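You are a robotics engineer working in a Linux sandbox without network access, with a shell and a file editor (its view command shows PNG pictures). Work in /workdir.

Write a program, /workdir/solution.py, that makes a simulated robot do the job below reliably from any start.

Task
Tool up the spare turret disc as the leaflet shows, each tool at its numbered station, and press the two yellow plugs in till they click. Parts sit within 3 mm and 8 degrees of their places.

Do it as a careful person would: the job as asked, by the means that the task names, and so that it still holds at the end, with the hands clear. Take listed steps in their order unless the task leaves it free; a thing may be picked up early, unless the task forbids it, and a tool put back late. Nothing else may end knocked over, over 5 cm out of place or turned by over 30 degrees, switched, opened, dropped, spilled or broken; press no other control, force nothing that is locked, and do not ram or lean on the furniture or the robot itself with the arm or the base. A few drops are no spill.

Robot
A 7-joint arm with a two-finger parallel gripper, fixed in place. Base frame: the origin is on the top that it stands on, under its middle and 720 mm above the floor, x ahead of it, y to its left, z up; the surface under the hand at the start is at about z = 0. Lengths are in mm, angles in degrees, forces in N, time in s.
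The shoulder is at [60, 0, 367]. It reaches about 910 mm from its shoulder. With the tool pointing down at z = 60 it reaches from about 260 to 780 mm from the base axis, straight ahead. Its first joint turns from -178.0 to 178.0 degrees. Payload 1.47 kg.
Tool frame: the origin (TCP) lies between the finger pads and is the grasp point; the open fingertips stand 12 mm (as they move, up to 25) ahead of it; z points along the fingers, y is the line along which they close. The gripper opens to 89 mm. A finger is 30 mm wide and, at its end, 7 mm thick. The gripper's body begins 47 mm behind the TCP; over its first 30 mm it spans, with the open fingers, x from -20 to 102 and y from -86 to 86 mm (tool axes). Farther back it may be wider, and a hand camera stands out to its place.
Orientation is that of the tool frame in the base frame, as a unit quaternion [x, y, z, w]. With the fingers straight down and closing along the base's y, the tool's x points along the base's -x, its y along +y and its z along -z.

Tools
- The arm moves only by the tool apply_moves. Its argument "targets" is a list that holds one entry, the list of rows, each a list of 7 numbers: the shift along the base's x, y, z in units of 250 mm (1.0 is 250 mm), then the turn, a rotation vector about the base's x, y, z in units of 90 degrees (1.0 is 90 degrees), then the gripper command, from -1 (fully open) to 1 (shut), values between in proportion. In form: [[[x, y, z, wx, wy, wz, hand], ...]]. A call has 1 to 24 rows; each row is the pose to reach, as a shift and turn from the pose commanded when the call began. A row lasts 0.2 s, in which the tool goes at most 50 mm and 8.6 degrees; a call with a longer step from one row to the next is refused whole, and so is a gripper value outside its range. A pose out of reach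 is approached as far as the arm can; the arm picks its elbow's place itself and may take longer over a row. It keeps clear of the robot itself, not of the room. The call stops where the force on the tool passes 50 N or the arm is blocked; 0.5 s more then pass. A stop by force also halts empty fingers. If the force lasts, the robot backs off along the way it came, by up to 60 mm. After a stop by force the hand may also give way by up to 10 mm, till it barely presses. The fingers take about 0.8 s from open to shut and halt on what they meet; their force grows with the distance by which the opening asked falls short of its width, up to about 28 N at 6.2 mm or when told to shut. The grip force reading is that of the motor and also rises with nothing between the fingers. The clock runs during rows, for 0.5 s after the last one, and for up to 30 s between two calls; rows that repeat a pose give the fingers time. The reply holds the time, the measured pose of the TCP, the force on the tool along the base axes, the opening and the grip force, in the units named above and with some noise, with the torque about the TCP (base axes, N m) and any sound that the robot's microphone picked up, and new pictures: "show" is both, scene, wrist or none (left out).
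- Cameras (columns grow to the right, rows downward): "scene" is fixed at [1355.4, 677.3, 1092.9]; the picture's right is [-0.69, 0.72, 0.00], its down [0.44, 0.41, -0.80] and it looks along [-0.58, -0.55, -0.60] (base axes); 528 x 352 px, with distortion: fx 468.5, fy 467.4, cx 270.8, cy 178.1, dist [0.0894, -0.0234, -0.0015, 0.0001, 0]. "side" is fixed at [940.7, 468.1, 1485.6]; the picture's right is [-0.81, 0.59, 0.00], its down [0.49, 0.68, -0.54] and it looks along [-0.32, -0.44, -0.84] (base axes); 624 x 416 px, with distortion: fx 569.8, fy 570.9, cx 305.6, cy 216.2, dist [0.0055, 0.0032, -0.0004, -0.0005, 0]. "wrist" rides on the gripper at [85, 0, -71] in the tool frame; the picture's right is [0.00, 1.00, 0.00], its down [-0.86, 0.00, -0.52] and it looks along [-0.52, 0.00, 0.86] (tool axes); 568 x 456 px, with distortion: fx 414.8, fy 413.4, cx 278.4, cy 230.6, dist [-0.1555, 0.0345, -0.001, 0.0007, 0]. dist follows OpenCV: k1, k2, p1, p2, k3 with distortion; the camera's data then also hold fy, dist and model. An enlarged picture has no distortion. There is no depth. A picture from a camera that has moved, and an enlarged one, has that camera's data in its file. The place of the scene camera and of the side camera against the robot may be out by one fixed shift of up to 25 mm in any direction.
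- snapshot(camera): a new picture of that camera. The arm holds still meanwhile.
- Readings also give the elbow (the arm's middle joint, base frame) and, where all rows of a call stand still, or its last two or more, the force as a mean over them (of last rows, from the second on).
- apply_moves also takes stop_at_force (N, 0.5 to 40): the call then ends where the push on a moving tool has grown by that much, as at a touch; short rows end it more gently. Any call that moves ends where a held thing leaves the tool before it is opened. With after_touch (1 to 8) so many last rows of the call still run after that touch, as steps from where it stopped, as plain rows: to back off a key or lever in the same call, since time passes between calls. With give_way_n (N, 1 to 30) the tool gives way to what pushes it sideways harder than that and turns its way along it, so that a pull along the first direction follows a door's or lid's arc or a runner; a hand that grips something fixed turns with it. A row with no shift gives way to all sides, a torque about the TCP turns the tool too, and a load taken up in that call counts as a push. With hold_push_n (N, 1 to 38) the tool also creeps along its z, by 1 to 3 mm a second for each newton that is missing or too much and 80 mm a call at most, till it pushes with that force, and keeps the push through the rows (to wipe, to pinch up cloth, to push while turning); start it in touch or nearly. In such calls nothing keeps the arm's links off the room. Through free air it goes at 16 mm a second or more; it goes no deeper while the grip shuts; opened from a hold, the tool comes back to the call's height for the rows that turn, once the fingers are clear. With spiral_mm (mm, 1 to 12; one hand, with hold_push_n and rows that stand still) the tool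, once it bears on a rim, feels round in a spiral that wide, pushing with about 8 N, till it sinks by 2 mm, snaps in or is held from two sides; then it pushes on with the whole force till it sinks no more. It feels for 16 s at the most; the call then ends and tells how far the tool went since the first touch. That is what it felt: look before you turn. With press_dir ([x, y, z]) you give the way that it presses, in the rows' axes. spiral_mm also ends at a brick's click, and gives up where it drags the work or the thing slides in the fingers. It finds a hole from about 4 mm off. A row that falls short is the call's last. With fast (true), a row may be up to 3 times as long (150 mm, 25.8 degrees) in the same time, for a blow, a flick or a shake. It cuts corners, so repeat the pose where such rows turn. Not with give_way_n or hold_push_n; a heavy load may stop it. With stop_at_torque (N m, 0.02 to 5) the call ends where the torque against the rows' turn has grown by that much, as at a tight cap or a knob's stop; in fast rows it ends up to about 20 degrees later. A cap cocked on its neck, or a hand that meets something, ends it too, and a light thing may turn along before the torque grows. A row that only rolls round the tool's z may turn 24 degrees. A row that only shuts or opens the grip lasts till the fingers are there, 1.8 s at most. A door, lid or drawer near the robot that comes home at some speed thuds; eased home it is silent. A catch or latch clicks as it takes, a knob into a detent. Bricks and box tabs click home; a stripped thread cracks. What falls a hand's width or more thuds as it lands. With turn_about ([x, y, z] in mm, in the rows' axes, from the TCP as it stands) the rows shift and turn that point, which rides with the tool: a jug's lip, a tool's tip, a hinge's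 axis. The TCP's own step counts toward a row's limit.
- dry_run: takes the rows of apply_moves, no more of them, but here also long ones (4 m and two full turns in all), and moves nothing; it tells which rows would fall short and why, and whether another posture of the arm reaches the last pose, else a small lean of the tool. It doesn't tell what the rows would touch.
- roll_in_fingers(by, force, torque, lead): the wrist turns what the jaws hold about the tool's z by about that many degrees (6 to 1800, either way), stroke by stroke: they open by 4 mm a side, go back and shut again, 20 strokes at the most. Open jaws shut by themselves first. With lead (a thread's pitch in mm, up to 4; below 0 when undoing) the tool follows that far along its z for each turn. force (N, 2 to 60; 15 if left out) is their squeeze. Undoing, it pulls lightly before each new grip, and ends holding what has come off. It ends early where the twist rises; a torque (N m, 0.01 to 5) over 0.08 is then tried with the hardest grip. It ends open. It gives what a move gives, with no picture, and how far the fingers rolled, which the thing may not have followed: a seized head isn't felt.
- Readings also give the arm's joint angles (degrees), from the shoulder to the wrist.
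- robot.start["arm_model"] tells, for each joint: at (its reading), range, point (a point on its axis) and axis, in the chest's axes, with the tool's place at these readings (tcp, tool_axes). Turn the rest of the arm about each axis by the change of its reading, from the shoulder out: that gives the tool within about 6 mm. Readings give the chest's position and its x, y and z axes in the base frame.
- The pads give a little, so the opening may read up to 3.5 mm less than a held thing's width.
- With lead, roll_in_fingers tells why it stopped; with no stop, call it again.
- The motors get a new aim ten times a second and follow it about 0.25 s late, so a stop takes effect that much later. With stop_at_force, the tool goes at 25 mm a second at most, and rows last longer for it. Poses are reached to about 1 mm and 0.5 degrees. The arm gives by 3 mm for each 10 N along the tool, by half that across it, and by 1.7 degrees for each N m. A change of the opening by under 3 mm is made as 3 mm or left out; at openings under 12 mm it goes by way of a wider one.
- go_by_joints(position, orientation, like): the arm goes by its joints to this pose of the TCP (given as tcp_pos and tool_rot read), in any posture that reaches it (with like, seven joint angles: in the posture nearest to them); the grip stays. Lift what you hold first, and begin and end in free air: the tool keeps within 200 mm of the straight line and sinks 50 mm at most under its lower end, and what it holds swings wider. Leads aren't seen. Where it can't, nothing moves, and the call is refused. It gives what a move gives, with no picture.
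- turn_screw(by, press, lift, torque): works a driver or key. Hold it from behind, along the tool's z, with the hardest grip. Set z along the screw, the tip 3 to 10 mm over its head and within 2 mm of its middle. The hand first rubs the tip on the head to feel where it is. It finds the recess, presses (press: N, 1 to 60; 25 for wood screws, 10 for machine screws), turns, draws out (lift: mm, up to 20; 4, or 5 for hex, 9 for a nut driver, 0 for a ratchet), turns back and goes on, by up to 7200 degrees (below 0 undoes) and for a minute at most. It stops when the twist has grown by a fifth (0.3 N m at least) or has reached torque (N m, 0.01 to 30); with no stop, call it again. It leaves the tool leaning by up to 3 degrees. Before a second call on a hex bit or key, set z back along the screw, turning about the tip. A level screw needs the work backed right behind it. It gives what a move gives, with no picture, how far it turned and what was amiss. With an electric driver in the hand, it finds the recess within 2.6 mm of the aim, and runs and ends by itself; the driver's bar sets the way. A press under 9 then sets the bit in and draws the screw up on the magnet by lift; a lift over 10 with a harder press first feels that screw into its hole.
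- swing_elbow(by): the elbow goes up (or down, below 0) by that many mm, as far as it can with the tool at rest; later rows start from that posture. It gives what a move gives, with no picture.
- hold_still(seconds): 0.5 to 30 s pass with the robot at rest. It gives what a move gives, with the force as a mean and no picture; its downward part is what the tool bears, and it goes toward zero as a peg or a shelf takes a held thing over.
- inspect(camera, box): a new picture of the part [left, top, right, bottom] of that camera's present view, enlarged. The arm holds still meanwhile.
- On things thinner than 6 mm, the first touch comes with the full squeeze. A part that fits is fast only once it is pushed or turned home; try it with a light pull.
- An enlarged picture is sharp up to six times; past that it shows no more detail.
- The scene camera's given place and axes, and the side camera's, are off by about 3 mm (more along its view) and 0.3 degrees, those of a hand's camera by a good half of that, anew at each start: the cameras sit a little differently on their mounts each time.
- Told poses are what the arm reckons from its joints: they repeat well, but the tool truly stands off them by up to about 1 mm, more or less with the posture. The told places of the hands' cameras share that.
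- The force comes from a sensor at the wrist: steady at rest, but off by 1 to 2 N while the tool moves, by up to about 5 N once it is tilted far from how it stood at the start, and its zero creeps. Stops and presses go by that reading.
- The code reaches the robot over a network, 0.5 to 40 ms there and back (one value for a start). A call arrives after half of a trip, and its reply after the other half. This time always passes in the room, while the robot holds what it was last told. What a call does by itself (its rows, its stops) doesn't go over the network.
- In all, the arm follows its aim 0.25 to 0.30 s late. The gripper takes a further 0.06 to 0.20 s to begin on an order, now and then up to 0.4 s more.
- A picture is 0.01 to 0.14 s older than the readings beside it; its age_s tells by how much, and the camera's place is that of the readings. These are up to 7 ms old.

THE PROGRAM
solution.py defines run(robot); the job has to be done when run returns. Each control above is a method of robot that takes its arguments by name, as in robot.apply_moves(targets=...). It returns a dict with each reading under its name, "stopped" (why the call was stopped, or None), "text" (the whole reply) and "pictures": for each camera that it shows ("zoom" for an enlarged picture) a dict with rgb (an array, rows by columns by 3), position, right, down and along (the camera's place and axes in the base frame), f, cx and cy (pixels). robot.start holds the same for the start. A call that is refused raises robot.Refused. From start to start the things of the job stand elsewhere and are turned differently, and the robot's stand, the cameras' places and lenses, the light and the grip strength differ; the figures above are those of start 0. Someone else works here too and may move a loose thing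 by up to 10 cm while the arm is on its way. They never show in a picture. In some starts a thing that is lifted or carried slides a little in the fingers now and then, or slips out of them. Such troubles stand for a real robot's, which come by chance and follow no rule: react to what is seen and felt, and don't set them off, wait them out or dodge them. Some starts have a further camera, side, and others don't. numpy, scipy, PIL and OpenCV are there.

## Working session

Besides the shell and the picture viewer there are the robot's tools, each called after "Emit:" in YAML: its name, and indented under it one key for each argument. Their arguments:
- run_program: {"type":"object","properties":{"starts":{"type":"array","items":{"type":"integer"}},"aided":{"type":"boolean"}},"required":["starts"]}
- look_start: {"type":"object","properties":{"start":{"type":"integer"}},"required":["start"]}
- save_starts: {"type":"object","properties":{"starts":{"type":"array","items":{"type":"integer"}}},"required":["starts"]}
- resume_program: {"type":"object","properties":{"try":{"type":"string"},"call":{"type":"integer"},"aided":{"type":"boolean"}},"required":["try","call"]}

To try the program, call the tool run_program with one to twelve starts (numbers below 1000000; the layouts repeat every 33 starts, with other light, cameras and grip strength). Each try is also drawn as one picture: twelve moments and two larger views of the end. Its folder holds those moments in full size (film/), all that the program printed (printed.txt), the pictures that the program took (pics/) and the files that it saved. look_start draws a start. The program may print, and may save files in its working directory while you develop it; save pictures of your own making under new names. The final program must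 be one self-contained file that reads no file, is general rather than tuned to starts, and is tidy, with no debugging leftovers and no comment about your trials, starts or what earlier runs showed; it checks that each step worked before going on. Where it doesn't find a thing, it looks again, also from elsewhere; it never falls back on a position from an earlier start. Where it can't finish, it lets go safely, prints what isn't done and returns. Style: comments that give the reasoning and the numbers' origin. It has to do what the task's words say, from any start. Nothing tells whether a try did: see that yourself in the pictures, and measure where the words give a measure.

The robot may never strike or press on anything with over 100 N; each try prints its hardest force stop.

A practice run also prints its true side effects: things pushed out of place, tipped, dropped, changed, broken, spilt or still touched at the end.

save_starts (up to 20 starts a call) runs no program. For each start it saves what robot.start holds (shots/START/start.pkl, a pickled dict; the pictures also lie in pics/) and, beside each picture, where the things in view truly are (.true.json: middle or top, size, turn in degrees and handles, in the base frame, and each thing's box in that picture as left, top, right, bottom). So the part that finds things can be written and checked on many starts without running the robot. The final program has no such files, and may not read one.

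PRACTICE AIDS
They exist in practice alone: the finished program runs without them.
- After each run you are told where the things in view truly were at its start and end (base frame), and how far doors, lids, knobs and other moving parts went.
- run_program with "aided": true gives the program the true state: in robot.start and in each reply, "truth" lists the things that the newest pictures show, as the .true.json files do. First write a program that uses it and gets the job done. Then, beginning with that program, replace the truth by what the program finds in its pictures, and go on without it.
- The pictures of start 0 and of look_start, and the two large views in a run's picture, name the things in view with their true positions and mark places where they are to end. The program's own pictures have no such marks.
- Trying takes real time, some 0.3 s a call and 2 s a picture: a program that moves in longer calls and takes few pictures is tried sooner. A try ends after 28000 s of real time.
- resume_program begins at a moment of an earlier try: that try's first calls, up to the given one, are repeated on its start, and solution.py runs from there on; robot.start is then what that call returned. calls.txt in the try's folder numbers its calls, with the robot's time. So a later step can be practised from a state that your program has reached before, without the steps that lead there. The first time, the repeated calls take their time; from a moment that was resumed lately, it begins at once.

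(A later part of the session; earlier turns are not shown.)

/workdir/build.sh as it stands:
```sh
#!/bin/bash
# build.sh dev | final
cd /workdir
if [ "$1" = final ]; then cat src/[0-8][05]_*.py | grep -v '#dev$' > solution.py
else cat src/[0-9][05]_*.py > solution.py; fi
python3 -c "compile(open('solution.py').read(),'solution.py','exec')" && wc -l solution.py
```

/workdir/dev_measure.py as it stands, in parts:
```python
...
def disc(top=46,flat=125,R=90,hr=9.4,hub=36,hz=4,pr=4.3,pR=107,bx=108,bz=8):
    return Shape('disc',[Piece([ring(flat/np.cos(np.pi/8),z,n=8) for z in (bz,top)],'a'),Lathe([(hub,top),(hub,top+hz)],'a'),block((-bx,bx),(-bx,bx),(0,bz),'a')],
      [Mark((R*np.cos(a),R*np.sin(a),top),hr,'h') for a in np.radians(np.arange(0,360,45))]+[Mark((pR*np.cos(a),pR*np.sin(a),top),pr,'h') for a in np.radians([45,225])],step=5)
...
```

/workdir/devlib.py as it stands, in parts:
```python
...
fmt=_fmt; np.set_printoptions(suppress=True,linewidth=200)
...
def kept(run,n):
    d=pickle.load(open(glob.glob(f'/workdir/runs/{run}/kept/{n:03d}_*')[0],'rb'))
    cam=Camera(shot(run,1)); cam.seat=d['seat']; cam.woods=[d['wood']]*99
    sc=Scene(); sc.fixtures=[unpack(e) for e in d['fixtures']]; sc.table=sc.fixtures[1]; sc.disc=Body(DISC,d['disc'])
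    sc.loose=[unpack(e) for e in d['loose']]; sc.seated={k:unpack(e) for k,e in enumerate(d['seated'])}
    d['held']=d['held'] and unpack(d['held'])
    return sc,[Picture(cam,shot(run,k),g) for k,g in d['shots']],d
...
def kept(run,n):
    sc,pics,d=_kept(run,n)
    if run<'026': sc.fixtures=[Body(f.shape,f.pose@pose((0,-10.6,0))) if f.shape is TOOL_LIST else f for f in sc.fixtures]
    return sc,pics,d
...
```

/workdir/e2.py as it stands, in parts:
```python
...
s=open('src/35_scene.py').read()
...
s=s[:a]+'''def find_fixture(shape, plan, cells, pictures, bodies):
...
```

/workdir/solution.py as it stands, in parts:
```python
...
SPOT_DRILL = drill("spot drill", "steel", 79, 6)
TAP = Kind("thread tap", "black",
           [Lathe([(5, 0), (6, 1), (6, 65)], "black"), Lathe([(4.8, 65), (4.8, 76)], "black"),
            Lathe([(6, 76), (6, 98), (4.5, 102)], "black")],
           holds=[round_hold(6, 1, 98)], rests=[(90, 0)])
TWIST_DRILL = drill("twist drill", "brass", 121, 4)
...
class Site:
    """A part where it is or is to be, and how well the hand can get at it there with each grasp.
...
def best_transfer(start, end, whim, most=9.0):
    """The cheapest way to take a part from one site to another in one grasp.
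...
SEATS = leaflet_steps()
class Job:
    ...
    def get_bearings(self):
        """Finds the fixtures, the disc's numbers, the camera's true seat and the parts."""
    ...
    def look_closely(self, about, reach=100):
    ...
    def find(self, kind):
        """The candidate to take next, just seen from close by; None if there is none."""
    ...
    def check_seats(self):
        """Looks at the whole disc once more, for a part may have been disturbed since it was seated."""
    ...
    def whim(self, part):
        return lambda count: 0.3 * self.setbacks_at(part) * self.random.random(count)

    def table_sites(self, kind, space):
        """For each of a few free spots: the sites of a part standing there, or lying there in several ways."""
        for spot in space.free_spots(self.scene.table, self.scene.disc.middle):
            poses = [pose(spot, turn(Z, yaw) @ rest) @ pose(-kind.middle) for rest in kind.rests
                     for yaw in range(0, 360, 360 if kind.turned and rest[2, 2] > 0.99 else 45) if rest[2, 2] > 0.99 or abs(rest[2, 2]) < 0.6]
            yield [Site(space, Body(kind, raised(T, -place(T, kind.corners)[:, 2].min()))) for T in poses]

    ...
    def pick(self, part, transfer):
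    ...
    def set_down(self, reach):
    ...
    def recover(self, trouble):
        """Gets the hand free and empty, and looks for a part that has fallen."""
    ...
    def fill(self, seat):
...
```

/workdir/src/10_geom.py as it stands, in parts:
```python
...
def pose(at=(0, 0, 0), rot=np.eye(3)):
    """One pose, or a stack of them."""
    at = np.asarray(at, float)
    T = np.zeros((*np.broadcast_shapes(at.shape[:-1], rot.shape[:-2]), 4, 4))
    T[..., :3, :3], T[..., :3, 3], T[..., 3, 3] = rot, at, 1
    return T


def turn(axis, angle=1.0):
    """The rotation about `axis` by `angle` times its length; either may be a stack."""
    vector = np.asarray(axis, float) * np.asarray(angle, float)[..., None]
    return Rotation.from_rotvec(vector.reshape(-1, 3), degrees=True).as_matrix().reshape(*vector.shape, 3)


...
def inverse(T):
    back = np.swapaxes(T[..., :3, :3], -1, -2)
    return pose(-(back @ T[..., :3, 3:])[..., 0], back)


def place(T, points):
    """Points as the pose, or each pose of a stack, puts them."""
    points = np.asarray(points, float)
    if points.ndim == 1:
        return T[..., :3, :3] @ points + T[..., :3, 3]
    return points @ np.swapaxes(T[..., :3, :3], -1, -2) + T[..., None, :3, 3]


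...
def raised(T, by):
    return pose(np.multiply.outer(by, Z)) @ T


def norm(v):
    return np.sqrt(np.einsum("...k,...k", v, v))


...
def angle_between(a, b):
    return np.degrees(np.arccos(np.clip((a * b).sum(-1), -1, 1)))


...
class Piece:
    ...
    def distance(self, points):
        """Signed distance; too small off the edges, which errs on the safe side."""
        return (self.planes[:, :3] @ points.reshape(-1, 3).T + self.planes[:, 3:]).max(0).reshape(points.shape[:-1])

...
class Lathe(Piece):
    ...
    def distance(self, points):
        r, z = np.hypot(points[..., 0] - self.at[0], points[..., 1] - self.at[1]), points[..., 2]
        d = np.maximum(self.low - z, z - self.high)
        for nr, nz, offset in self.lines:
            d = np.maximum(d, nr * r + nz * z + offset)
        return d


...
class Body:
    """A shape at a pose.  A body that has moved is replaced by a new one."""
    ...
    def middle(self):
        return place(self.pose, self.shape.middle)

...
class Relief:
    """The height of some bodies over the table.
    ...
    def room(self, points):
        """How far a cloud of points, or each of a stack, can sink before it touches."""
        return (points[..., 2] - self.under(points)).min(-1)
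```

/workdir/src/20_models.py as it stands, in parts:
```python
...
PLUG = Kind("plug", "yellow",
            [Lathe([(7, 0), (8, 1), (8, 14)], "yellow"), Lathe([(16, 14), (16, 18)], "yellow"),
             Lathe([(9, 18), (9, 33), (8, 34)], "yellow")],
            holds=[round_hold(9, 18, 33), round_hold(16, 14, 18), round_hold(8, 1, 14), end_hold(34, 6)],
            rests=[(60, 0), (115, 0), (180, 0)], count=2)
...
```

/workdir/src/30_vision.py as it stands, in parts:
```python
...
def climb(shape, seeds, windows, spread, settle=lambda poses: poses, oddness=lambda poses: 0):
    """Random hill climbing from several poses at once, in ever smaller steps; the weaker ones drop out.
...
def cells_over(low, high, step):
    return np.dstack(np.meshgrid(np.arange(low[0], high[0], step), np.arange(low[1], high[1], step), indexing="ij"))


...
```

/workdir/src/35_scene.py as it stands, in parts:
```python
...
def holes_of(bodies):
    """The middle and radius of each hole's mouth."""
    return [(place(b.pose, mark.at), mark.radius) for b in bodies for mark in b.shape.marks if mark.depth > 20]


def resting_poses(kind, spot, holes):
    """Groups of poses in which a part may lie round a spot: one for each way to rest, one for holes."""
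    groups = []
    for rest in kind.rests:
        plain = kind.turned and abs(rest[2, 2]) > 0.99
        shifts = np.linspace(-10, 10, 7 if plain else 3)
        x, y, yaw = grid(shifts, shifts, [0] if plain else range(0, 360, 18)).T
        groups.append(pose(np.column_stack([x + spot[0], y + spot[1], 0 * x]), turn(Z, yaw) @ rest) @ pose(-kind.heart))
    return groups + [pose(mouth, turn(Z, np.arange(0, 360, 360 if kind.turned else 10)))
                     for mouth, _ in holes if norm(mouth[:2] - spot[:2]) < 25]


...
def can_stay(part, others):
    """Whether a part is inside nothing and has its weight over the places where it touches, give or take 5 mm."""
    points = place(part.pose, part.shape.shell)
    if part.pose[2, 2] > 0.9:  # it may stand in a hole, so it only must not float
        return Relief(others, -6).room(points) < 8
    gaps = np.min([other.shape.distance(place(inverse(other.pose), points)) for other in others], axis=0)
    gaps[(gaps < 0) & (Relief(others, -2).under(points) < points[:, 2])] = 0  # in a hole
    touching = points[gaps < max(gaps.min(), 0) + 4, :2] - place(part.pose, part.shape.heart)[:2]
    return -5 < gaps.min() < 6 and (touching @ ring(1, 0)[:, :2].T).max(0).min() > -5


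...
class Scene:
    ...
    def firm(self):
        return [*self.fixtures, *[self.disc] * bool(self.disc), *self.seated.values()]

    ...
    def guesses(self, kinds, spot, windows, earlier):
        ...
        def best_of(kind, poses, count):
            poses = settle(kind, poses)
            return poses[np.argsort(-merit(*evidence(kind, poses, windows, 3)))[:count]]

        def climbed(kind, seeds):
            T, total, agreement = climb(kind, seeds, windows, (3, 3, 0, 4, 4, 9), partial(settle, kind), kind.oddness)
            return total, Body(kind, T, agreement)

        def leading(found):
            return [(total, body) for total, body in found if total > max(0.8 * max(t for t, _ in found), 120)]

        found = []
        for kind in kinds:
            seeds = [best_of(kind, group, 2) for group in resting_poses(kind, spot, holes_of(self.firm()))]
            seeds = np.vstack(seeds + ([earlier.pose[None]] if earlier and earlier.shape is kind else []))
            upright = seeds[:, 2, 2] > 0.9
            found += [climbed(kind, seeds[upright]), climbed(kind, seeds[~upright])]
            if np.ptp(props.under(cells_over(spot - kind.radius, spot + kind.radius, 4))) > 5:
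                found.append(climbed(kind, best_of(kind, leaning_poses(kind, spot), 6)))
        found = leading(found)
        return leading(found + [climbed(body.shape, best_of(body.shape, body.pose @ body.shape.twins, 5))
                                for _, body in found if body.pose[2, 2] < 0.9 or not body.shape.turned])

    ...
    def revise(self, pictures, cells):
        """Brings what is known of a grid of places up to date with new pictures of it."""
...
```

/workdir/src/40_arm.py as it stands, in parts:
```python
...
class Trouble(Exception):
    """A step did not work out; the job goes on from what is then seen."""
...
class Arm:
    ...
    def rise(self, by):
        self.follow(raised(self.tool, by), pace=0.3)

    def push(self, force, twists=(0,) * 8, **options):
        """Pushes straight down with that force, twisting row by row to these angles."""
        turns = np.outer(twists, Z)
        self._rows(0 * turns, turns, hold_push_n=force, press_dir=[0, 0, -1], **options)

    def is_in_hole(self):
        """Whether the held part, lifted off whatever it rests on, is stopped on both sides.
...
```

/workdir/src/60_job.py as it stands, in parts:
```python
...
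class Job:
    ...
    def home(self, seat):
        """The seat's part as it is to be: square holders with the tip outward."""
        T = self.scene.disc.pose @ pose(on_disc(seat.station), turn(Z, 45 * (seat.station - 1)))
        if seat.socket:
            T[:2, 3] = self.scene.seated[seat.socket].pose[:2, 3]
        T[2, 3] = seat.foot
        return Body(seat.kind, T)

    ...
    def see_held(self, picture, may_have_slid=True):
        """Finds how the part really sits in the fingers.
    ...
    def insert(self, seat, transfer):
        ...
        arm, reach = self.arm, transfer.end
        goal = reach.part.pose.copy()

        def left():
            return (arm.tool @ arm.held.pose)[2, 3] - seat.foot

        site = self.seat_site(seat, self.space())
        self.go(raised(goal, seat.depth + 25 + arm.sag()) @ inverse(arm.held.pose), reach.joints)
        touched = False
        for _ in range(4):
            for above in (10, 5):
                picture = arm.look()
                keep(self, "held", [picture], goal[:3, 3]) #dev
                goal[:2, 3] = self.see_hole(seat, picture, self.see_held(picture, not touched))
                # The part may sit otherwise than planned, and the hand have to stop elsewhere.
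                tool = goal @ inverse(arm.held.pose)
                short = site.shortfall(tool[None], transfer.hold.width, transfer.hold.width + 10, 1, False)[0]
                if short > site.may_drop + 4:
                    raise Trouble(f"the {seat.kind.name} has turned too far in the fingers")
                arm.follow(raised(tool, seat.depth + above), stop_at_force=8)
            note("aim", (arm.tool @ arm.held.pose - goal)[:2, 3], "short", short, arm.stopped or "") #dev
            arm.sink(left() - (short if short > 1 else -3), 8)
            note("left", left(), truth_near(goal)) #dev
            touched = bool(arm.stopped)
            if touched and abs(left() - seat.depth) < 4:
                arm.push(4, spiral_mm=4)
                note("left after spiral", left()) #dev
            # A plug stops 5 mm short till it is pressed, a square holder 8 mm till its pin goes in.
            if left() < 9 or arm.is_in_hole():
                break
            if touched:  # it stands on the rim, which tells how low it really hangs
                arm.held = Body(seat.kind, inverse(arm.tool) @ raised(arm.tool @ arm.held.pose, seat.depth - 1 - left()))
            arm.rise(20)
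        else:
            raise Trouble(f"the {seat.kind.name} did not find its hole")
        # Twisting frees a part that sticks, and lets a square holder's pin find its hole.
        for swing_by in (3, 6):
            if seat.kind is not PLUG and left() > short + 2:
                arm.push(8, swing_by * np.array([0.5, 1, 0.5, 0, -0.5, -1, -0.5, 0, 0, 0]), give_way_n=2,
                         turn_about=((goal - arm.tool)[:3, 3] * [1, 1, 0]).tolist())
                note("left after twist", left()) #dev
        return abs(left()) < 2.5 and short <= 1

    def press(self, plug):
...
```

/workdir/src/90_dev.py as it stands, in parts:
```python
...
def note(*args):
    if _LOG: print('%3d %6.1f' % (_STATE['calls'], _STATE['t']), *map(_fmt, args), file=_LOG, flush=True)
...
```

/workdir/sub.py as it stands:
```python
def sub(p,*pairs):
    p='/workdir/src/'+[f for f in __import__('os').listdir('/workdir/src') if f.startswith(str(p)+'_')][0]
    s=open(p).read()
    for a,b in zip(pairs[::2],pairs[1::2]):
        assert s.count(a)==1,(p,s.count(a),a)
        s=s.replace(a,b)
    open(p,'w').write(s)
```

Emit:
run_program:
  starts: [44,47,48,49]
  aided: true

```text
start 44: the program ran to its end; ended at 830 s after 416 calls; force stops 0; side effects: none; picture: runs/029_start44/film.png
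truly, at the start (base frame, mm): round tool holder middle [540.0, -102.0, 32.0], turned -20.0 degrees; brass reducing sleeve middle [113.0, -283.0, 19.0], turned -45.0 degrees; spot drill middle [57.0, -236.0, 45.0], turned -180.0 degrees; round tool holder middle [492.0, -13.0, 32.0], turned -132.0 degrees; brass reducing sleeve middle [266.0, -60.0, 19.0], turned -90.0 degrees; twist drill middle [169.0, -236.0, 66.0], turned -180.0 degrees; round tool holder middle [592.0, -416.0, 32.0], turned -57.0 degrees; brass reducing sleeve middle [44.0, -402.0, 19.0], turned 144.0 degrees; countersink middle [254.0, -393.0, 44.0], turned -35.0 degrees; round tool holder middle [518.0, -331.0, 32.0], turned -84.0 degrees; brass reducing sleeve middle [-33.0, -416.0, 19.0], turned -157.0 degrees; thread tap middle [113.0, -236.0, 56.0], turned 180.0 degrees; square turning holder middle [335.0, -75.0, 33.0], turned -101.0 degrees; square turning holder middle [753.0, -62.0, 33.0], turned 92.0 degrees; yellow blanking plug middle [668.0, -240.0, 39.0], turned -180.0 degrees; yellow blanking plug middle [734.0, -240.0, 39.0], turned -180.0 degrees
truly, at the end (base frame, mm): round tool holder middle [260.0, -230.0, 52.0], turned 84.0 degrees; brass reducing sleeve middle [261.0, -230.0, 77.0], turned -2.0 degrees; spot drill middle [351.0, -140.0, 96.0], turned -91.0 degrees; round tool holder middle [350.0, -140.0, 52.0], turned -157.0 degrees; brass reducing sleeve middle [350.0, -320.0, 77.0], turned -121.0 degrees; twist drill middle [260.0, -230.0, 117.0], turned -155.0 degrees; round tool holder middle [440.0, -230.0, 52.0], turned -19.0 degrees; brass reducing sleeve middle [440.0, -230.0, 77.0], turned -154.0 degrees; countersink middle [350.0, -320.0, 100.0],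 turned -21.0 degrees; round tool holder middle [350.0, -320.0, 52.0], turned -75.0 degrees; brass reducing sleeve middle [350.0, -140.0, 77.0], turned -77.0 degrees; thread tap middle [440.0, -230.0, 107.0], turned -180.0 degrees; square turning holder middle [424.0, -304.0, 53.0], turned -45.0 degrees; square turning holder middle [275.0, -156.0, 53.0], turned 135.0 degrees; yellow blanking plug middle [286.0, -294.0, 53.0], turned 149.0 degrees; yellow blanking plug middle [414.0, -166.0, 53.0], turned 167.0 degrees
round holder at station 3: the fingers did not get hold of the round holder
The disc is tooled up.

start 47: the program ran to its end; ended at 854 s after 436 calls; force stops 0; side effects: none; picture: runs/029_start47/film.png
truly, at the start (base frame, mm): round tool holder middle [331.0, 340.0, 32.0], turned -69.0 degrees; brass reducing sleeve middle [298.0, -172.0, 19.0], turned -113.0 degrees; spot drill middle [172.0, -162.0, 45.0], turned -135.0 degrees; round tool holder middle [461.0, 169.0, 36.0], turned -120.0 degrees; brass reducing sleeve middle [247.0, -249.0, 19.0], turned -121.0 degrees; twist drill middle [251.0, -83.0, 66.0], turned -135.0 degrees; round tool holder middle [345.0, 250.0, 32.0], turned 43.0 degrees; brass reducing sleeve middle [177.0, 83.0, 19.0], turned 104.0 degrees; countersink middle [441.0, -98.0, 44.0], turned 41.0 degrees; round tool holder middle [745.0, 358.0, 32.0], turned 121.0 degrees; brass reducing sleeve middle [134.0, -322.0, 19.0], turned 151.0 degrees; thread tap middle [211.0, -122.0, 56.0], turned -135.0 degrees; square turning holder middle [591.0, 30.0, 33.0], turned -127.0 degrees; square turning holder middle [498.0, 436.0, 33.0], turned 143.0 degrees; yellow blanking plug middle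 [607.0, 267.0, 39.0], turned -135.0 degrees; yellow blanking plug middle [653.0, 314.0, 39.0], turned -135.0 degrees
truly, at the end (base frame, mm): round tool holder middle [311.0, -14.0, 52.0], turned -164.0 degrees; brass reducing sleeve middle [311.0, -13.0, 77.0], turned -75.0 degrees; spot drill middle [312.0, 113.0, 96.0], turned -40.0 degrees; round tool holder middle [438.0, -14.0, 52.0], turned -135.0 degrees; brass reducing sleeve middle [312.0, 113.0, 77.0], turned -45.0 degrees; twist drill middle [311.0, -13.0, 117.0], turned -109.0 degrees; round tool holder middle [311.0, 113.0, 52.0], turned 30.0 degrees; brass reducing sleeve middle [438.0, 113.0, 77.0], turned 95.0 degrees; countersink middle [439.0, -14.0, 100.0], turned 61.0 degrees; round tool holder middle [439.0, 113.0, 52.0], turned 152.0 degrees; brass reducing sleeve middle [439.0, -14.0, 77.0], turned -136.0 degrees; thread tap middle [439.0, 113.0, 107.0], turned -35.0 degrees; square turning holder middle [270.0, 50.0, 53.0], turned 179.0 degrees; square turning holder middle [480.0, 50.0, 53.0], turned 0.0 degrees; yellow blanking plug middle [375.0, -40.0, 53.0], turned -157.0 degrees; yellow blanking plug middle [375.0, 140.0, 53.0], turned -140.0 degrees
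The disc is tooled up.

start 48: the program ran to its end; ended at 1119 s after 576 calls; force stops 0; side effects: none; picture: runs/029_start48/film.png
truly, at the start (base frame, mm): round tool holder middle [486.0, 373.0, 32.0], turned -36.0 degrees; brass reducing sleeve middle [164.0, 22.0, 19.0], turned -116.0 degrees; spot drill middle [172.0, -233.0, 45.0], turned -135.0 degrees; round tool holder middle [775.0, 285.0, 32.0], turned 60.0 degrees; brass reducing sleeve middle [333.0, -258.0, 19.0], turned 92.0 degrees; twist drill middle [251.0, -153.0, 66.0], turned -135.0 degrees; round tool holder middle [287.0, 196.0, 32.0], turned -115.0 degrees; brass reducing sleeve middle [176.0, -293.0, 19.0], turned -80.0 degrees; countersink middle [298.0, -310.0, 44.0], turned -134.0 degrees; round tool holder middle [779.0, 150.0, 32.0], turned -63.0 degrees; thread tap middle [211.0, -193.0, 56.0], turned -135.0 degrees; square turning holder middle [666.0, 97.0, 18.0], turned -129.0 degrees; square turning holder middle [415.0, 264.0, 35.0], turned -90.0 degrees; yellow blanking plug middle [607.0, 197.0, 39.0], turned -135.0 degrees; yellow blanking plug middle [653.0, 243.0, 39.0], turned -135.0 degrees; leaflet middle [691.0, -121.0, 133.0], turned -136.0 degrees
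truly, at the end (base frame, mm): round tool holder middle [438.0, -85.0, 52.0], turned -61.0 degrees; brass reducing sleeve middle [438.0, -84.0, 77.0], turned 168.0 degrees; spot drill middle [312.0, 43.0, 96.0], turned -36.0 degrees; round tool holder middle [311.0, 42.0, 52.0], turned -98.0 degrees; brass reducing sleeve middle [311.0, -84.0, 77.0], turned 162.0 degrees; twist drill middle [311.0, -84.0, 117.0], turned -113.0 degrees; round tool holder middle [311.0, -84.0, 52.0], turned 116.0 degrees; brass reducing sleeve middle [439.0, 42.0, 77.0], turned -45.0 degrees; countersink middle [438.0, -84.0, 100.0], turned -97.0 degrees; round tool holder middle [439.0, 43.0, 52.0], turned -109.0 degrees; brass reducing sleeve middle [312.0, 43.0, 77.0], turned 77.0 degrees; thread tap middle [439.0, 43.0, 107.0], turned -62.0 degrees; square turning holder middle [480.0, -21.0, 53.0], turned 1.0 degrees; square turning holder middle [270.0, -21.0, 53.0], turned -180.0 degrees; yellow blanking plug middle [375.0, -111.0, 53.0], turned -162.0 degrees; yellow blanking plug middle [375.0, 69.0, 53.0], turned -146.0 degrees
sleeve at station 1: the sleeve slipped out of the fingers
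sleeve at station 7: the sleeve slipped out of the fingers
thread tap at station 7: the thread tap slipped out of the fingers
The disc is tooled up.

start 49: the program ran to its end; ended at 1059 s after 531 calls; force stops 0; side effects: none; picture: runs/029_start49/film.png
truly, at the start (base frame, mm): round tool holder middle [380.0, -455.0, 32.0], turned -171.0 degrees; brass reducing sleeve middle [209.0, -141.0, 19.0], turned -117.0 degrees; spot drill middle [-93.0, -286.0, 45.0], turned 180.0 degrees; round tool holder middle [396.0, -88.0, 32.0], turned -139.0 degrees; brass reducing sleeve middle [-98.0, -482.0, 19.0], turned -19.0 degrees; twist drill middle [19.0, -286.0, 66.0], turned 180.0 degrees; round tool holder middle [549.0, -104.0, 32.0], turned -157.0 degrees; brass reducing sleeve middle [-33.0, -353.0, 19.0], turned -168.0 degrees; countersink middle [13.0, -465.0, 44.0], turned -111.0 degrees; round tool holder middle [714.0, -268.0, 32.0], turned 159.0 degrees; brass reducing sleeve middle [-185.0, -374.0, 19.0], turned -52.0 degrees; thread tap middle [-37.0, -286.0, 56.0], turned 180.0 degrees; square turning holder middle [463.0, -464.0, 33.0], turned 156.0 degrees; square turning holder middle [364.0, -6.0, 33.0], turned 84.0 degrees; yellow blanking plug middle [518.0, -290.0, 39.0], turned 180.0 degrees; yellow blanking plug middle [584.0, -290.0, 39.0], turned 180.0 degrees
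truly, at the end (base frame, mm): round tool holder middle [290.0, -280.0, 52.0], turned 174.0 degrees; brass reducing sleeve middle [290.0, -280.0, 77.0], turned -69.0 degrees; spot drill middle [200.0, -190.0, 96.0], turned -122.0 degrees; round tool holder middle [109.0, -284.0, 74.0], turned 47.0 degrees; brass reducing sleeve middle [200.0, -371.0, 77.0], turned 10.0 degrees; twist drill middle [19.0, -286.0, 66.0], turned 180.0 degrees; round tool holder middle [200.0, -370.0, 52.0], turned 130.0 degrees; brass reducing sleeve middle [-33.0, -353.0, 19.0], turned -168.0 degrees; countersink middle [200.0, -371.0, 100.0], turned -95.0 degrees; round tool holder middle [200.0, -190.0, 52.0], turned -82.0 degrees; brass reducing sleeve middle [201.0, -190.0, 77.0], turned 1.0 degrees; thread tap middle [290.0, -280.0, 107.0], turned -89.0 degrees; square turning holder middle [274.0, -355.0, 53.0], turned -45.0 degrees; square turning holder middle [126.0, -206.0, 53.0], turned 135.0 degrees; yellow blanking plug middle [136.0, -344.0, 53.0], turned 148.0 degrees; yellow blanking plug middle [264.0, -216.0, 53.0], turned 164.0 degrees
Not done: round holder at station 3, sleeve at station 3, twist drill at station 3
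```

```bash
cd /workdir; n=$(grep -n "==== round holder at station 3" runs/029_start49/log.txt | head -1 | cut -d: -f1); tail -n +$n runs/029_start49/log.txt | grep -v " hole \[" | cut -c1-190 | head -60
```

```text
198  393.9 ==== round holder at station 3
202  399.8 kept 40 close pics [62, 63]
202  399.8     close round holder [396 -88  32] e[-0.3 -0.2 0.0] T180/180 dy0 (2637.38 0.81 0.87)
202  399.8 direct inf
202  399.8 by way of the table 2.31 4.82
202  399.8 grasp 40 [-8.5 0.0 32.9] lean 37.50 52.50 gap 58.00 58.00 short 0.00 [-13 41 -1 114 -1 62 -1] [-39 49 18 113 42 54 -151]
204  411.1 kept 41 hover pics [64]
204  411.1 hover [-0.8 0.4 -0.0] 0.74 0.78 1819.75 round [396.0, -88.0, 32.0] y-139 T180
206  416.2 gap 39.60 [-0.6 -0.0 0.3]
210  423.1 kept 42 held pics [65]
210  423.1 held (0.67 (0.96 1861.64)) choice 0 1.00 moved [-0.1 -0.1 0.7] 0.68 ERR [-0.2 -0.6 -0.1] T89/90
214  431.0 ==== round holder at station 3
219  437.1 kept 43 close pics [66, 67]
219  437.1     close round holder [507 -20  20] e[-0.4 -0.7 -0.1] T89/90 dy0 (3168.56 0.81 0.65)
219  437.1 direct 2.49
219  437.1 grasp 40 [10.9 0.0 60.0] lean 44.82 45.00 gap 58.00 58.00 short 1.02 [35 45 -18 117 -42 46 147] [-85 32 1 123 4 70 3]
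222  442.5 kept 44 hover pics [68]
222  442.5 hover [0.3 0.1 0.0] 0.66 0.90 1812.53 round [507.0, -20.0, 20.0] y0 T90
224  447.5 gap 40.00 [0.7 0.0 0.4]
229  455.4 kept 45 held pics [69]
229  455.4 held (0.81 (0.77 140.01)) choice 0 1.00 moved [-0.0 -0.3 0.3] 1.18 ERR [-0.0 0.5 0.2] T0/1
231  457.4 kept 46 held pics [70]
231  457.4 held (0.86 (0.41 269.10)) choice 0 1.00 moved [0.0 0.1 0.0] 0.02 ERR [-0.6 0.4 1.0] T0/1
232  458.2 aim [0.3 -0.2] short 0.78 
233  459.6 left 30.01 round [103.0, -281.0, 91.0] y57 T1
234  474.2   .. the tool went since the first touch: [3.6, -5.2, -7.5] stopped in row 8: it sank and bears again, or is held from two sides; the commanded pose is now the measured one
234  474.2 left after spiral 22.57
236  476.4 feel 0.31 True
237  477.7 feel -0.61 True
240  482.9 left after twist 22.04
241  485.5 left after twist 21.36
244  488.6 kept 47 after pics [71]
244  488.6 after False 0.65 1181.31 round [109.0, -284.0, 74.0] y47 T8
249  494.5 kept 48 close pics [72, 73]
249  494.5     close MISSING round holder [109.0, -284.0, 74.0] T8
249  494.5 ==== round holder at station 3
253  509.4 kept 49 close pics [74, 75]
253  509.4     close square holder [ 126 -206   53] e[-0.9 -0.4 -0.5] T0/0 dy0 0
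277  544.9 kept 50 search pics [76, 77, 78, 79, 80, 81, 82, 83, 84, 85, 86, 87]
277  544.9     search round holder [ 109 -284   74] e[-1.6 1.7 -20.7] T4/8 dy0 (3024.32 0.59 0.35)
277  544.9 ==== round holder at station 3
281  572.6 kept 51 close pics [88, 89]
281  572.6     close MISSING round holder [109.0, -284.0, 74.0] T8
305  610.6 kept 52 search pics [90, 91, 92, 93, 94, 95, 96, 97, 98, 99, 100, 101]
305  610.6     search WRONG countersink for round holder [ 109 -284   74] e[12.8 -6.1 19.7] T4/8 dy0 (1046.82 0.47 0.33)
305  610.6 ==== round holder at station 3
309  638.8 kept 53 close pics [102, 103]
309  638.8     close MISSING round holder [109.0, -284.0, 74.0] T8
309  638.8     close plug [ 136 -344   53] e[0.1 -0.3 -0.0] T0/0 dy0 0
309  638.8 ==== sleeve at station 5
313  649.7 kept 54 close pics [104, 105]
313  649.7     close sleeve [ -98 -482   19] e[-0.2 -0.2 -0.1] T0/0 dy0 (1547.09 0.91 0.65)
313  649.7 direct 2.05
313  649.7 grasp 28 [0.0 0.0 46.5] lean 0.00 0.00 gap 46.00 46.00 short 7.77 [-108 37 -0 118 -0 25 -2] [-69 12 -0 144 -0 23 6]
315  653.1 kept 55 hover pics [106]
315  653.1 hover [0.1 -0.2 0.0] 0.62 0.91 806.15 brass [-98.0, -482.0, 19.0] y-19 T0
317  658.3 gap 28.00 [0.2 -0.0 -0.0]
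321  663.1 kept 56 held pics [107]
321  663.1 held (0.74 (0.90 871.29)) choice 0 1.00 moved [-0.2 0.8 -0.4] 0.21 ERR [-0.7 0.0 0.2] T0/0
323  664.8 kept 57 held pics [108]
```

```bash
cd /workdir && for r in runs/029_*; do echo == $r; grep -E "====|left|feel|TROUBLE|heard: thud|after |claimed" $r/log.txt | grep -v kept | awk '{$1="";$2=""; print}' | sed 's/ at station / /; s/ round \[.*//; s/ yellow\[.*//; s/ square\[.*//; s/ brass \[.*//; s/ spot d\[.*//; s/ thread\[.*//; s/ twist \[.*//; s/left after //' | cut -c1-60 | tr '\n' '|' | sed 's/|  ====/\n====/g; s/|  /|/g' | grep "feel\|TROUBLE" | cut -c1-300; echo; done
```

```text
== runs/029_start44
==== round holder 3|TROUBLE the fingers did not get hold of the round holder

== runs/029_start47
==== round holder 1|left 29.55|spiral 29.55|feel 5.73 False|feel -5.50 False|left -0.26|after True 0.89 1434.25
==== round holder 3|left 29.55|spiral 30.75|feel 4.76 False|feel -4.76 False|left 27.05|spiral -0.24|after True 0.70 1438.25
==== sleeve 1|left 25.70|spiral 25.41|feel 4.65 False|feel -4.59 False|left 7.43|after False 0.90 388.59|claimed sleeve 1
==== thread tap 7|left 39.92|spiral 21.62|feel 1.67 True|feel -1.24 True|twist 8.92|twist 0.55|after True 0.90 500.57

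== runs/029_start48
==== round holder 1|left 30.15|spiral 29.87|feel 5.37 False|feel -5.10 False|left 1.64|after False 0.85 1523.21|claimed round holder 1
==== sleeve 1|.. stopped in row 4: the held thing left the tool; the com|TROUBLE the sleeve slipped out of the fingers
==== sleeve 7|.. stopped in row 4: the held thing left the tool; the com|TROUBLE the sleeve slipped out of the fingers
==== sleeve 3|left 25.72|spiral 25.42|feel 4.75 False|feel -5.27 False|left 7.05|after False 0.86 370.45|claimed sleeve 3
==== spot drill 1|left 41.60|spiral 41.60|feel 4.58 False|feel -5.13 False|left -2.08|after True 0.72 229.07
==== thread tap 7|.. heard: thud stopped in row 6: the held thing left the t|TROUBLE the thread tap slipped out of the fingers
==== thread tap 7|left 39.81|spiral 38.80|feel 4.61 False|feel -4.46 False|left 1.45|after False 0.83 296.16|claimed thread tap 7
==== twist drill 3|left 41.05|spiral 41.05|feel 4.67 False|feel -4.66 False|left -0.16|after True 0.79 440.19|

== runs/029_start49
==== round holder 1|left 29.91|spiral 29.50|feel 5.06 False|feel -4.72 False|left -0.26|after True 0.91 1445.66
==== round holder 3|left 30.01|spiral 22.57|feel 0.31 True|feel -0.61 True|twist 22.04|twist 21.36|after False 0.65 1181.31
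==== sleeve 1|left 25.95|spiral 20.79|feel 2.80 True|feel 0.72 True|twist 5.86|after False 0.87 422.82|claimed sleeve 1
```

```bash
cd /workdir && grep -n "^def raised" -A6 src/10_geom.py && python3 - <<'E'
from sub import sub
sub(35, '''        found = []
        for kind in kinds:
            seeds = [best_of(kind, group, 2) for group in resting_poses(kind, spot, holes_of(self.firm()))]
            seeds = np.vstack(seeds + ([earlier.pose[None]] if earlier and earlier.shape is kind else []))
            upright = seeds[:, 2, 2] > 0.9
            found += [climbed(kind, seeds[upright]), climbed(kind, seeds[~upright])]
''','''        found, holes = [], [mouth for mouth in holes_of(self.firm()) if norm(mouth[:2] - spot[:2]) < 25]
        for kind in kinds:
            seeds = [best_of(kind, group, 2) for group in resting_poses(kind, spot, holes)]
            seeds = np.vstack(seeds + ([earlier.pose[None]] if earlier and earlier.shape is kind else []))
            upright = seeds[:, 2, 2] > 0.9
            found += [climbed(kind, seeds[~upright]), climbed(kind, seeds[upright])]
            if holes:  # it may be stuck part of the way in, which is rare
                seeds = np.array([raised(found[-1][1].pose, up) for up in (8, 16, 26, 38)])
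                T, total, agreement = climb(kind, seeds, windows, (3, 3, 4, 4, 4, 9))
                found.append((0.85 * total, Body(kind, T, agreement)))
''',
'''    """The middle and radius of each hole's mouth."""
    return [(place(b.pose, mark.at), mark.radius) for b in bodies for mark in b.shape.marks if mark.depth > 20]
''','''    """The middle of each deep hole's mouth."""
    return [place(body.pose, mark.at) for body in bodies for mark in body.shape.marks if mark.depth > 20]
''',
'''    return groups + [pose(mouth, turn(Z, np.arange(0, 360, 360 if kind.turned else 10)))
                     for mouth, _ in holes if norm(mouth[:2] - spot[:2]) < 25]
''','''    return groups + [pose(mouth, turn(Z, np.arange(0, 360, 360 if kind.turned else 10))) for mouth in holes]
''',
'''    if part.pose[2, 2] > 0.9:  # it may stand in a hole, so it only must not float
        return Relief(others, -6).room(points) < 8
    gaps = np.min([other.shape.distance(place(inverse(other.pose), points)) for other in others], axis=0)
''','''    gaps = np.min([other.shape.distance(place(inverse(other.pose), points)) for other in others], axis=0)
    if part.pose[2, 2] > 0.9:  # it may stand in a hole, so it only must not float
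        return gaps.min() < 6
''')
sub(60, '''        touched = False
        for _ in range(4):
''','''        on_rim = jammed = False
        for _ in range(4):
''',
'''self.see_held(picture, not touched))''','''self.see_held(picture, not on_rim))''',
'''            if left() < 9 or arm.is_in_hole():
                break
            if touched:  # it stands on the rim, which tells how low it really hangs
                arm.held = Body(seat.kind, inverse(arm.tool) @ raised(arm.tool @ arm.held.pose, seat.depth - 1 - left()))
            arm.rise(20)
        else:
            raise Trouble(f"the {seat.kind.name} did not find its hole")
        # Twisting frees a part that sticks, and lets a square holder's pin find its hole.
        for swing_by in (3, 6):
            if seat.kind is not PLUG and left() > short + 2:
                arm.push(8, swing_by * np.array([0.5, 1, 0.5, 0, -0.5, -1, -0.5, 0, 0, 0]), give_way_n=2,
                         turn_about=((goal - arm.tool)[:3, 3] * [1, 1, 0]).tolist())
                note("left after twist", left()) #dev
        return abs(left()) < 2.5 and short <= 1
''','''            in_hole = left() < 9 or arm.is_in_hole()
            on_rim = touched and not in_hole
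            if on_rim:  # which tells how low it really hangs
                arm.held = Body(seat.kind, inverse(arm.tool) @ raised(arm.tool @ arm.held.pose, seat.depth - 1 - left()))
            # Twisting frees a part that sticks, and lets a square holder's pin find its hole.
            for swing_by in (3, 6):
                if in_hole and seat.kind is not PLUG and left() > short + 2:
                    arm.push(8, swing_by * np.array([0.5, 1, 0.5, 0, -0.5, -1, -0.5, 0, 0, 0]), give_way_n=2,
                             turn_about=((goal - arm.tool)[:3, 3] * [1, 1, 0]).tolist())
                    note("left after twist", left()) #dev
            # One that stops short in its hole a second time has more likely slid in the fingers, and is home.
            if in_hole and (left() < short + 9 or jammed):
                return abs(left()) < 2.5 and short <= 1
            jammed = in_hole
            arm.rise(seat.depth + 20 - left())
        raise Trouble(f"the {seat.kind.name} did not go into its hole")
''')
E
grep -n holes_of src/* t*.py devlib.py | cut -c1-100; cat > t32.py <<'E'
from devlib import *
for run,n in (('029_start49',48),('029_start49',49),('029_start49',51),('028_start44',107),('028_start44',108),('028_start44',7),('028_start44',8)):
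    sc,pics,d=kept(run,n)
    t=time.process_time(); sc.revise(pics,cells_over(d['about']-100,d['about']+100,4))
    print(run,n,[(b.shape.name,b.middle.round(),int(angle_between(b.pose[:3,2],Z)),fmt(getattr(b,'note',0))) for b in sc.loose if norm(b.middle-d['about'])<70],'%.1f s'%(time.process_time()-t))
E
python3 t32.py
```

```text
61:def raised(T, by):
62-    return pose(np.multiply.outer(by, Z)) @ T
63-
64-
65-def norm(v):
66-    return np.sqrt(np.einsum("...k,...k", v, v))
67-
src/35_scene.py:71:def holes_of(bodies):
src/35_scene.py:191:        found, holes = [], [mouth for mouth in holes_of(self.firm()) if norm(mou
029_start49 48 [('round holder', array([ 109., -284.,   74.]), 7, '(2606.22 0.80 0.74)')] 10.2 s
029_start49 49 [] 9.1 s
029_start49 51 [('round holder', array([ 109., -284.,   74.]), 7, '(2088.33 0.74 0.76)')] 6.8 s
028_start44 107 [('twist drill', array([ 262., -222.,  157.]), 0, '(1319.51 0.78 0.64)')] 0.7 s
028_start44 108 [('twist drill', array([ 262., -222.,  158.]), 0, '(1173.43 0.78 0.59)')] 0.8 s
028_start44 7 [('plug', array([ 279., -293.,   64.]), 16, '(1008.13 0.82 0.32)')] 5.5 s
028_start44 8 [('plug', array([ 280., -292.,   61.]), 29, '(841.46 0.83 0.66)')] 2.6 s
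```

```bash
cd /workdir && python3 - <<'E'
from sub import sub
sub(60, '''            arm.rise(seat.depth + 20 - left())
''','''            arm.rise(seat.depth + 10 if in_hole else 20)
''')
sub(35, '''                seeds = np.array([raised(found[-1][1].pose, up) for up in (8, 16, 26, 38)])
''','''                seeds = raised(found[-1][1].pose, (8, 16, 26, 38))
''')
E
cat > exp_lay.py <<'E'

# experiment: lay the tools down gently, look at them, and only then do the job
def _work(self):
    self.get_bearings()
    rnd = np.random.default_rng(int(abs(self.scene.disc.pose[0, 3] * 1000)))
    for _ in range(2):
        for kind in (SPOT_DRILL, TAP, TWIST_DRILL):
            try:
                part = next((b for b in self.scene.loose if b.shape is kind and b.pose[2, 2] < 0.5), None) or self.find(kind)
                if not part: continue
                space = self.space(but=part); start = Site(space, part)
                sites = [s for some in self.table_sites(kind, space) for s in some if s.part.pose[2, 2] < 0.5]
                tr = next((t for t in (best_transfer(start, sites[k], self.whim(part)) for k in rnd.permutation(len(sites))) if t.hold), None)
                if not tr: continue
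                self.pick(part, tr); self.set_down(tr.end)
                for _ in range(2):
                    laid = self.scene.loose[-1] if self.scene.loose[-1].shape is kind else next(b for b in self.scene.loose if b.shape is kind)
                    self.look_closely(laid.middle)
                    got = [b for b in self.scene.loose if norm(b.middle - laid.middle) < 60 and b.pose[2, 2] < 0.5]
                    same = got and got[0].shape is kind and got[0].pose[:3, 2] @ laid.pose[:3, 2] > 0
                    note("LAID", kind.name, laid.middle, "ok" if same else "FLIPPED" if got and got[0].shape is kind else "OTHER " + got[0].shape.name if got else "MISSED", got and got[0].middle - laid.middle)
                    if not same:
                        for b in got: self.scene.loose.remove(b)
                        self.scene.loose.append(Body(kind, got[0].pose @ pose(kind.middle, turn(X, 180)) @ pose(-kind.middle)) if got and got[0].shape is kind else laid)
            except Trouble as trouble:
                note("TROUBLE", trouble); self.recover(trouble)
    for _ in range(2):
        for seat in SEATS: self.fill(seat)
        self.check_seats()
        if len(self.scene.seated) == len(SEATS): break
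Job.work = _work
E
./build.sh dev; cat exp_lay.py >> solution.py
```

```text
2172 solution.py
```

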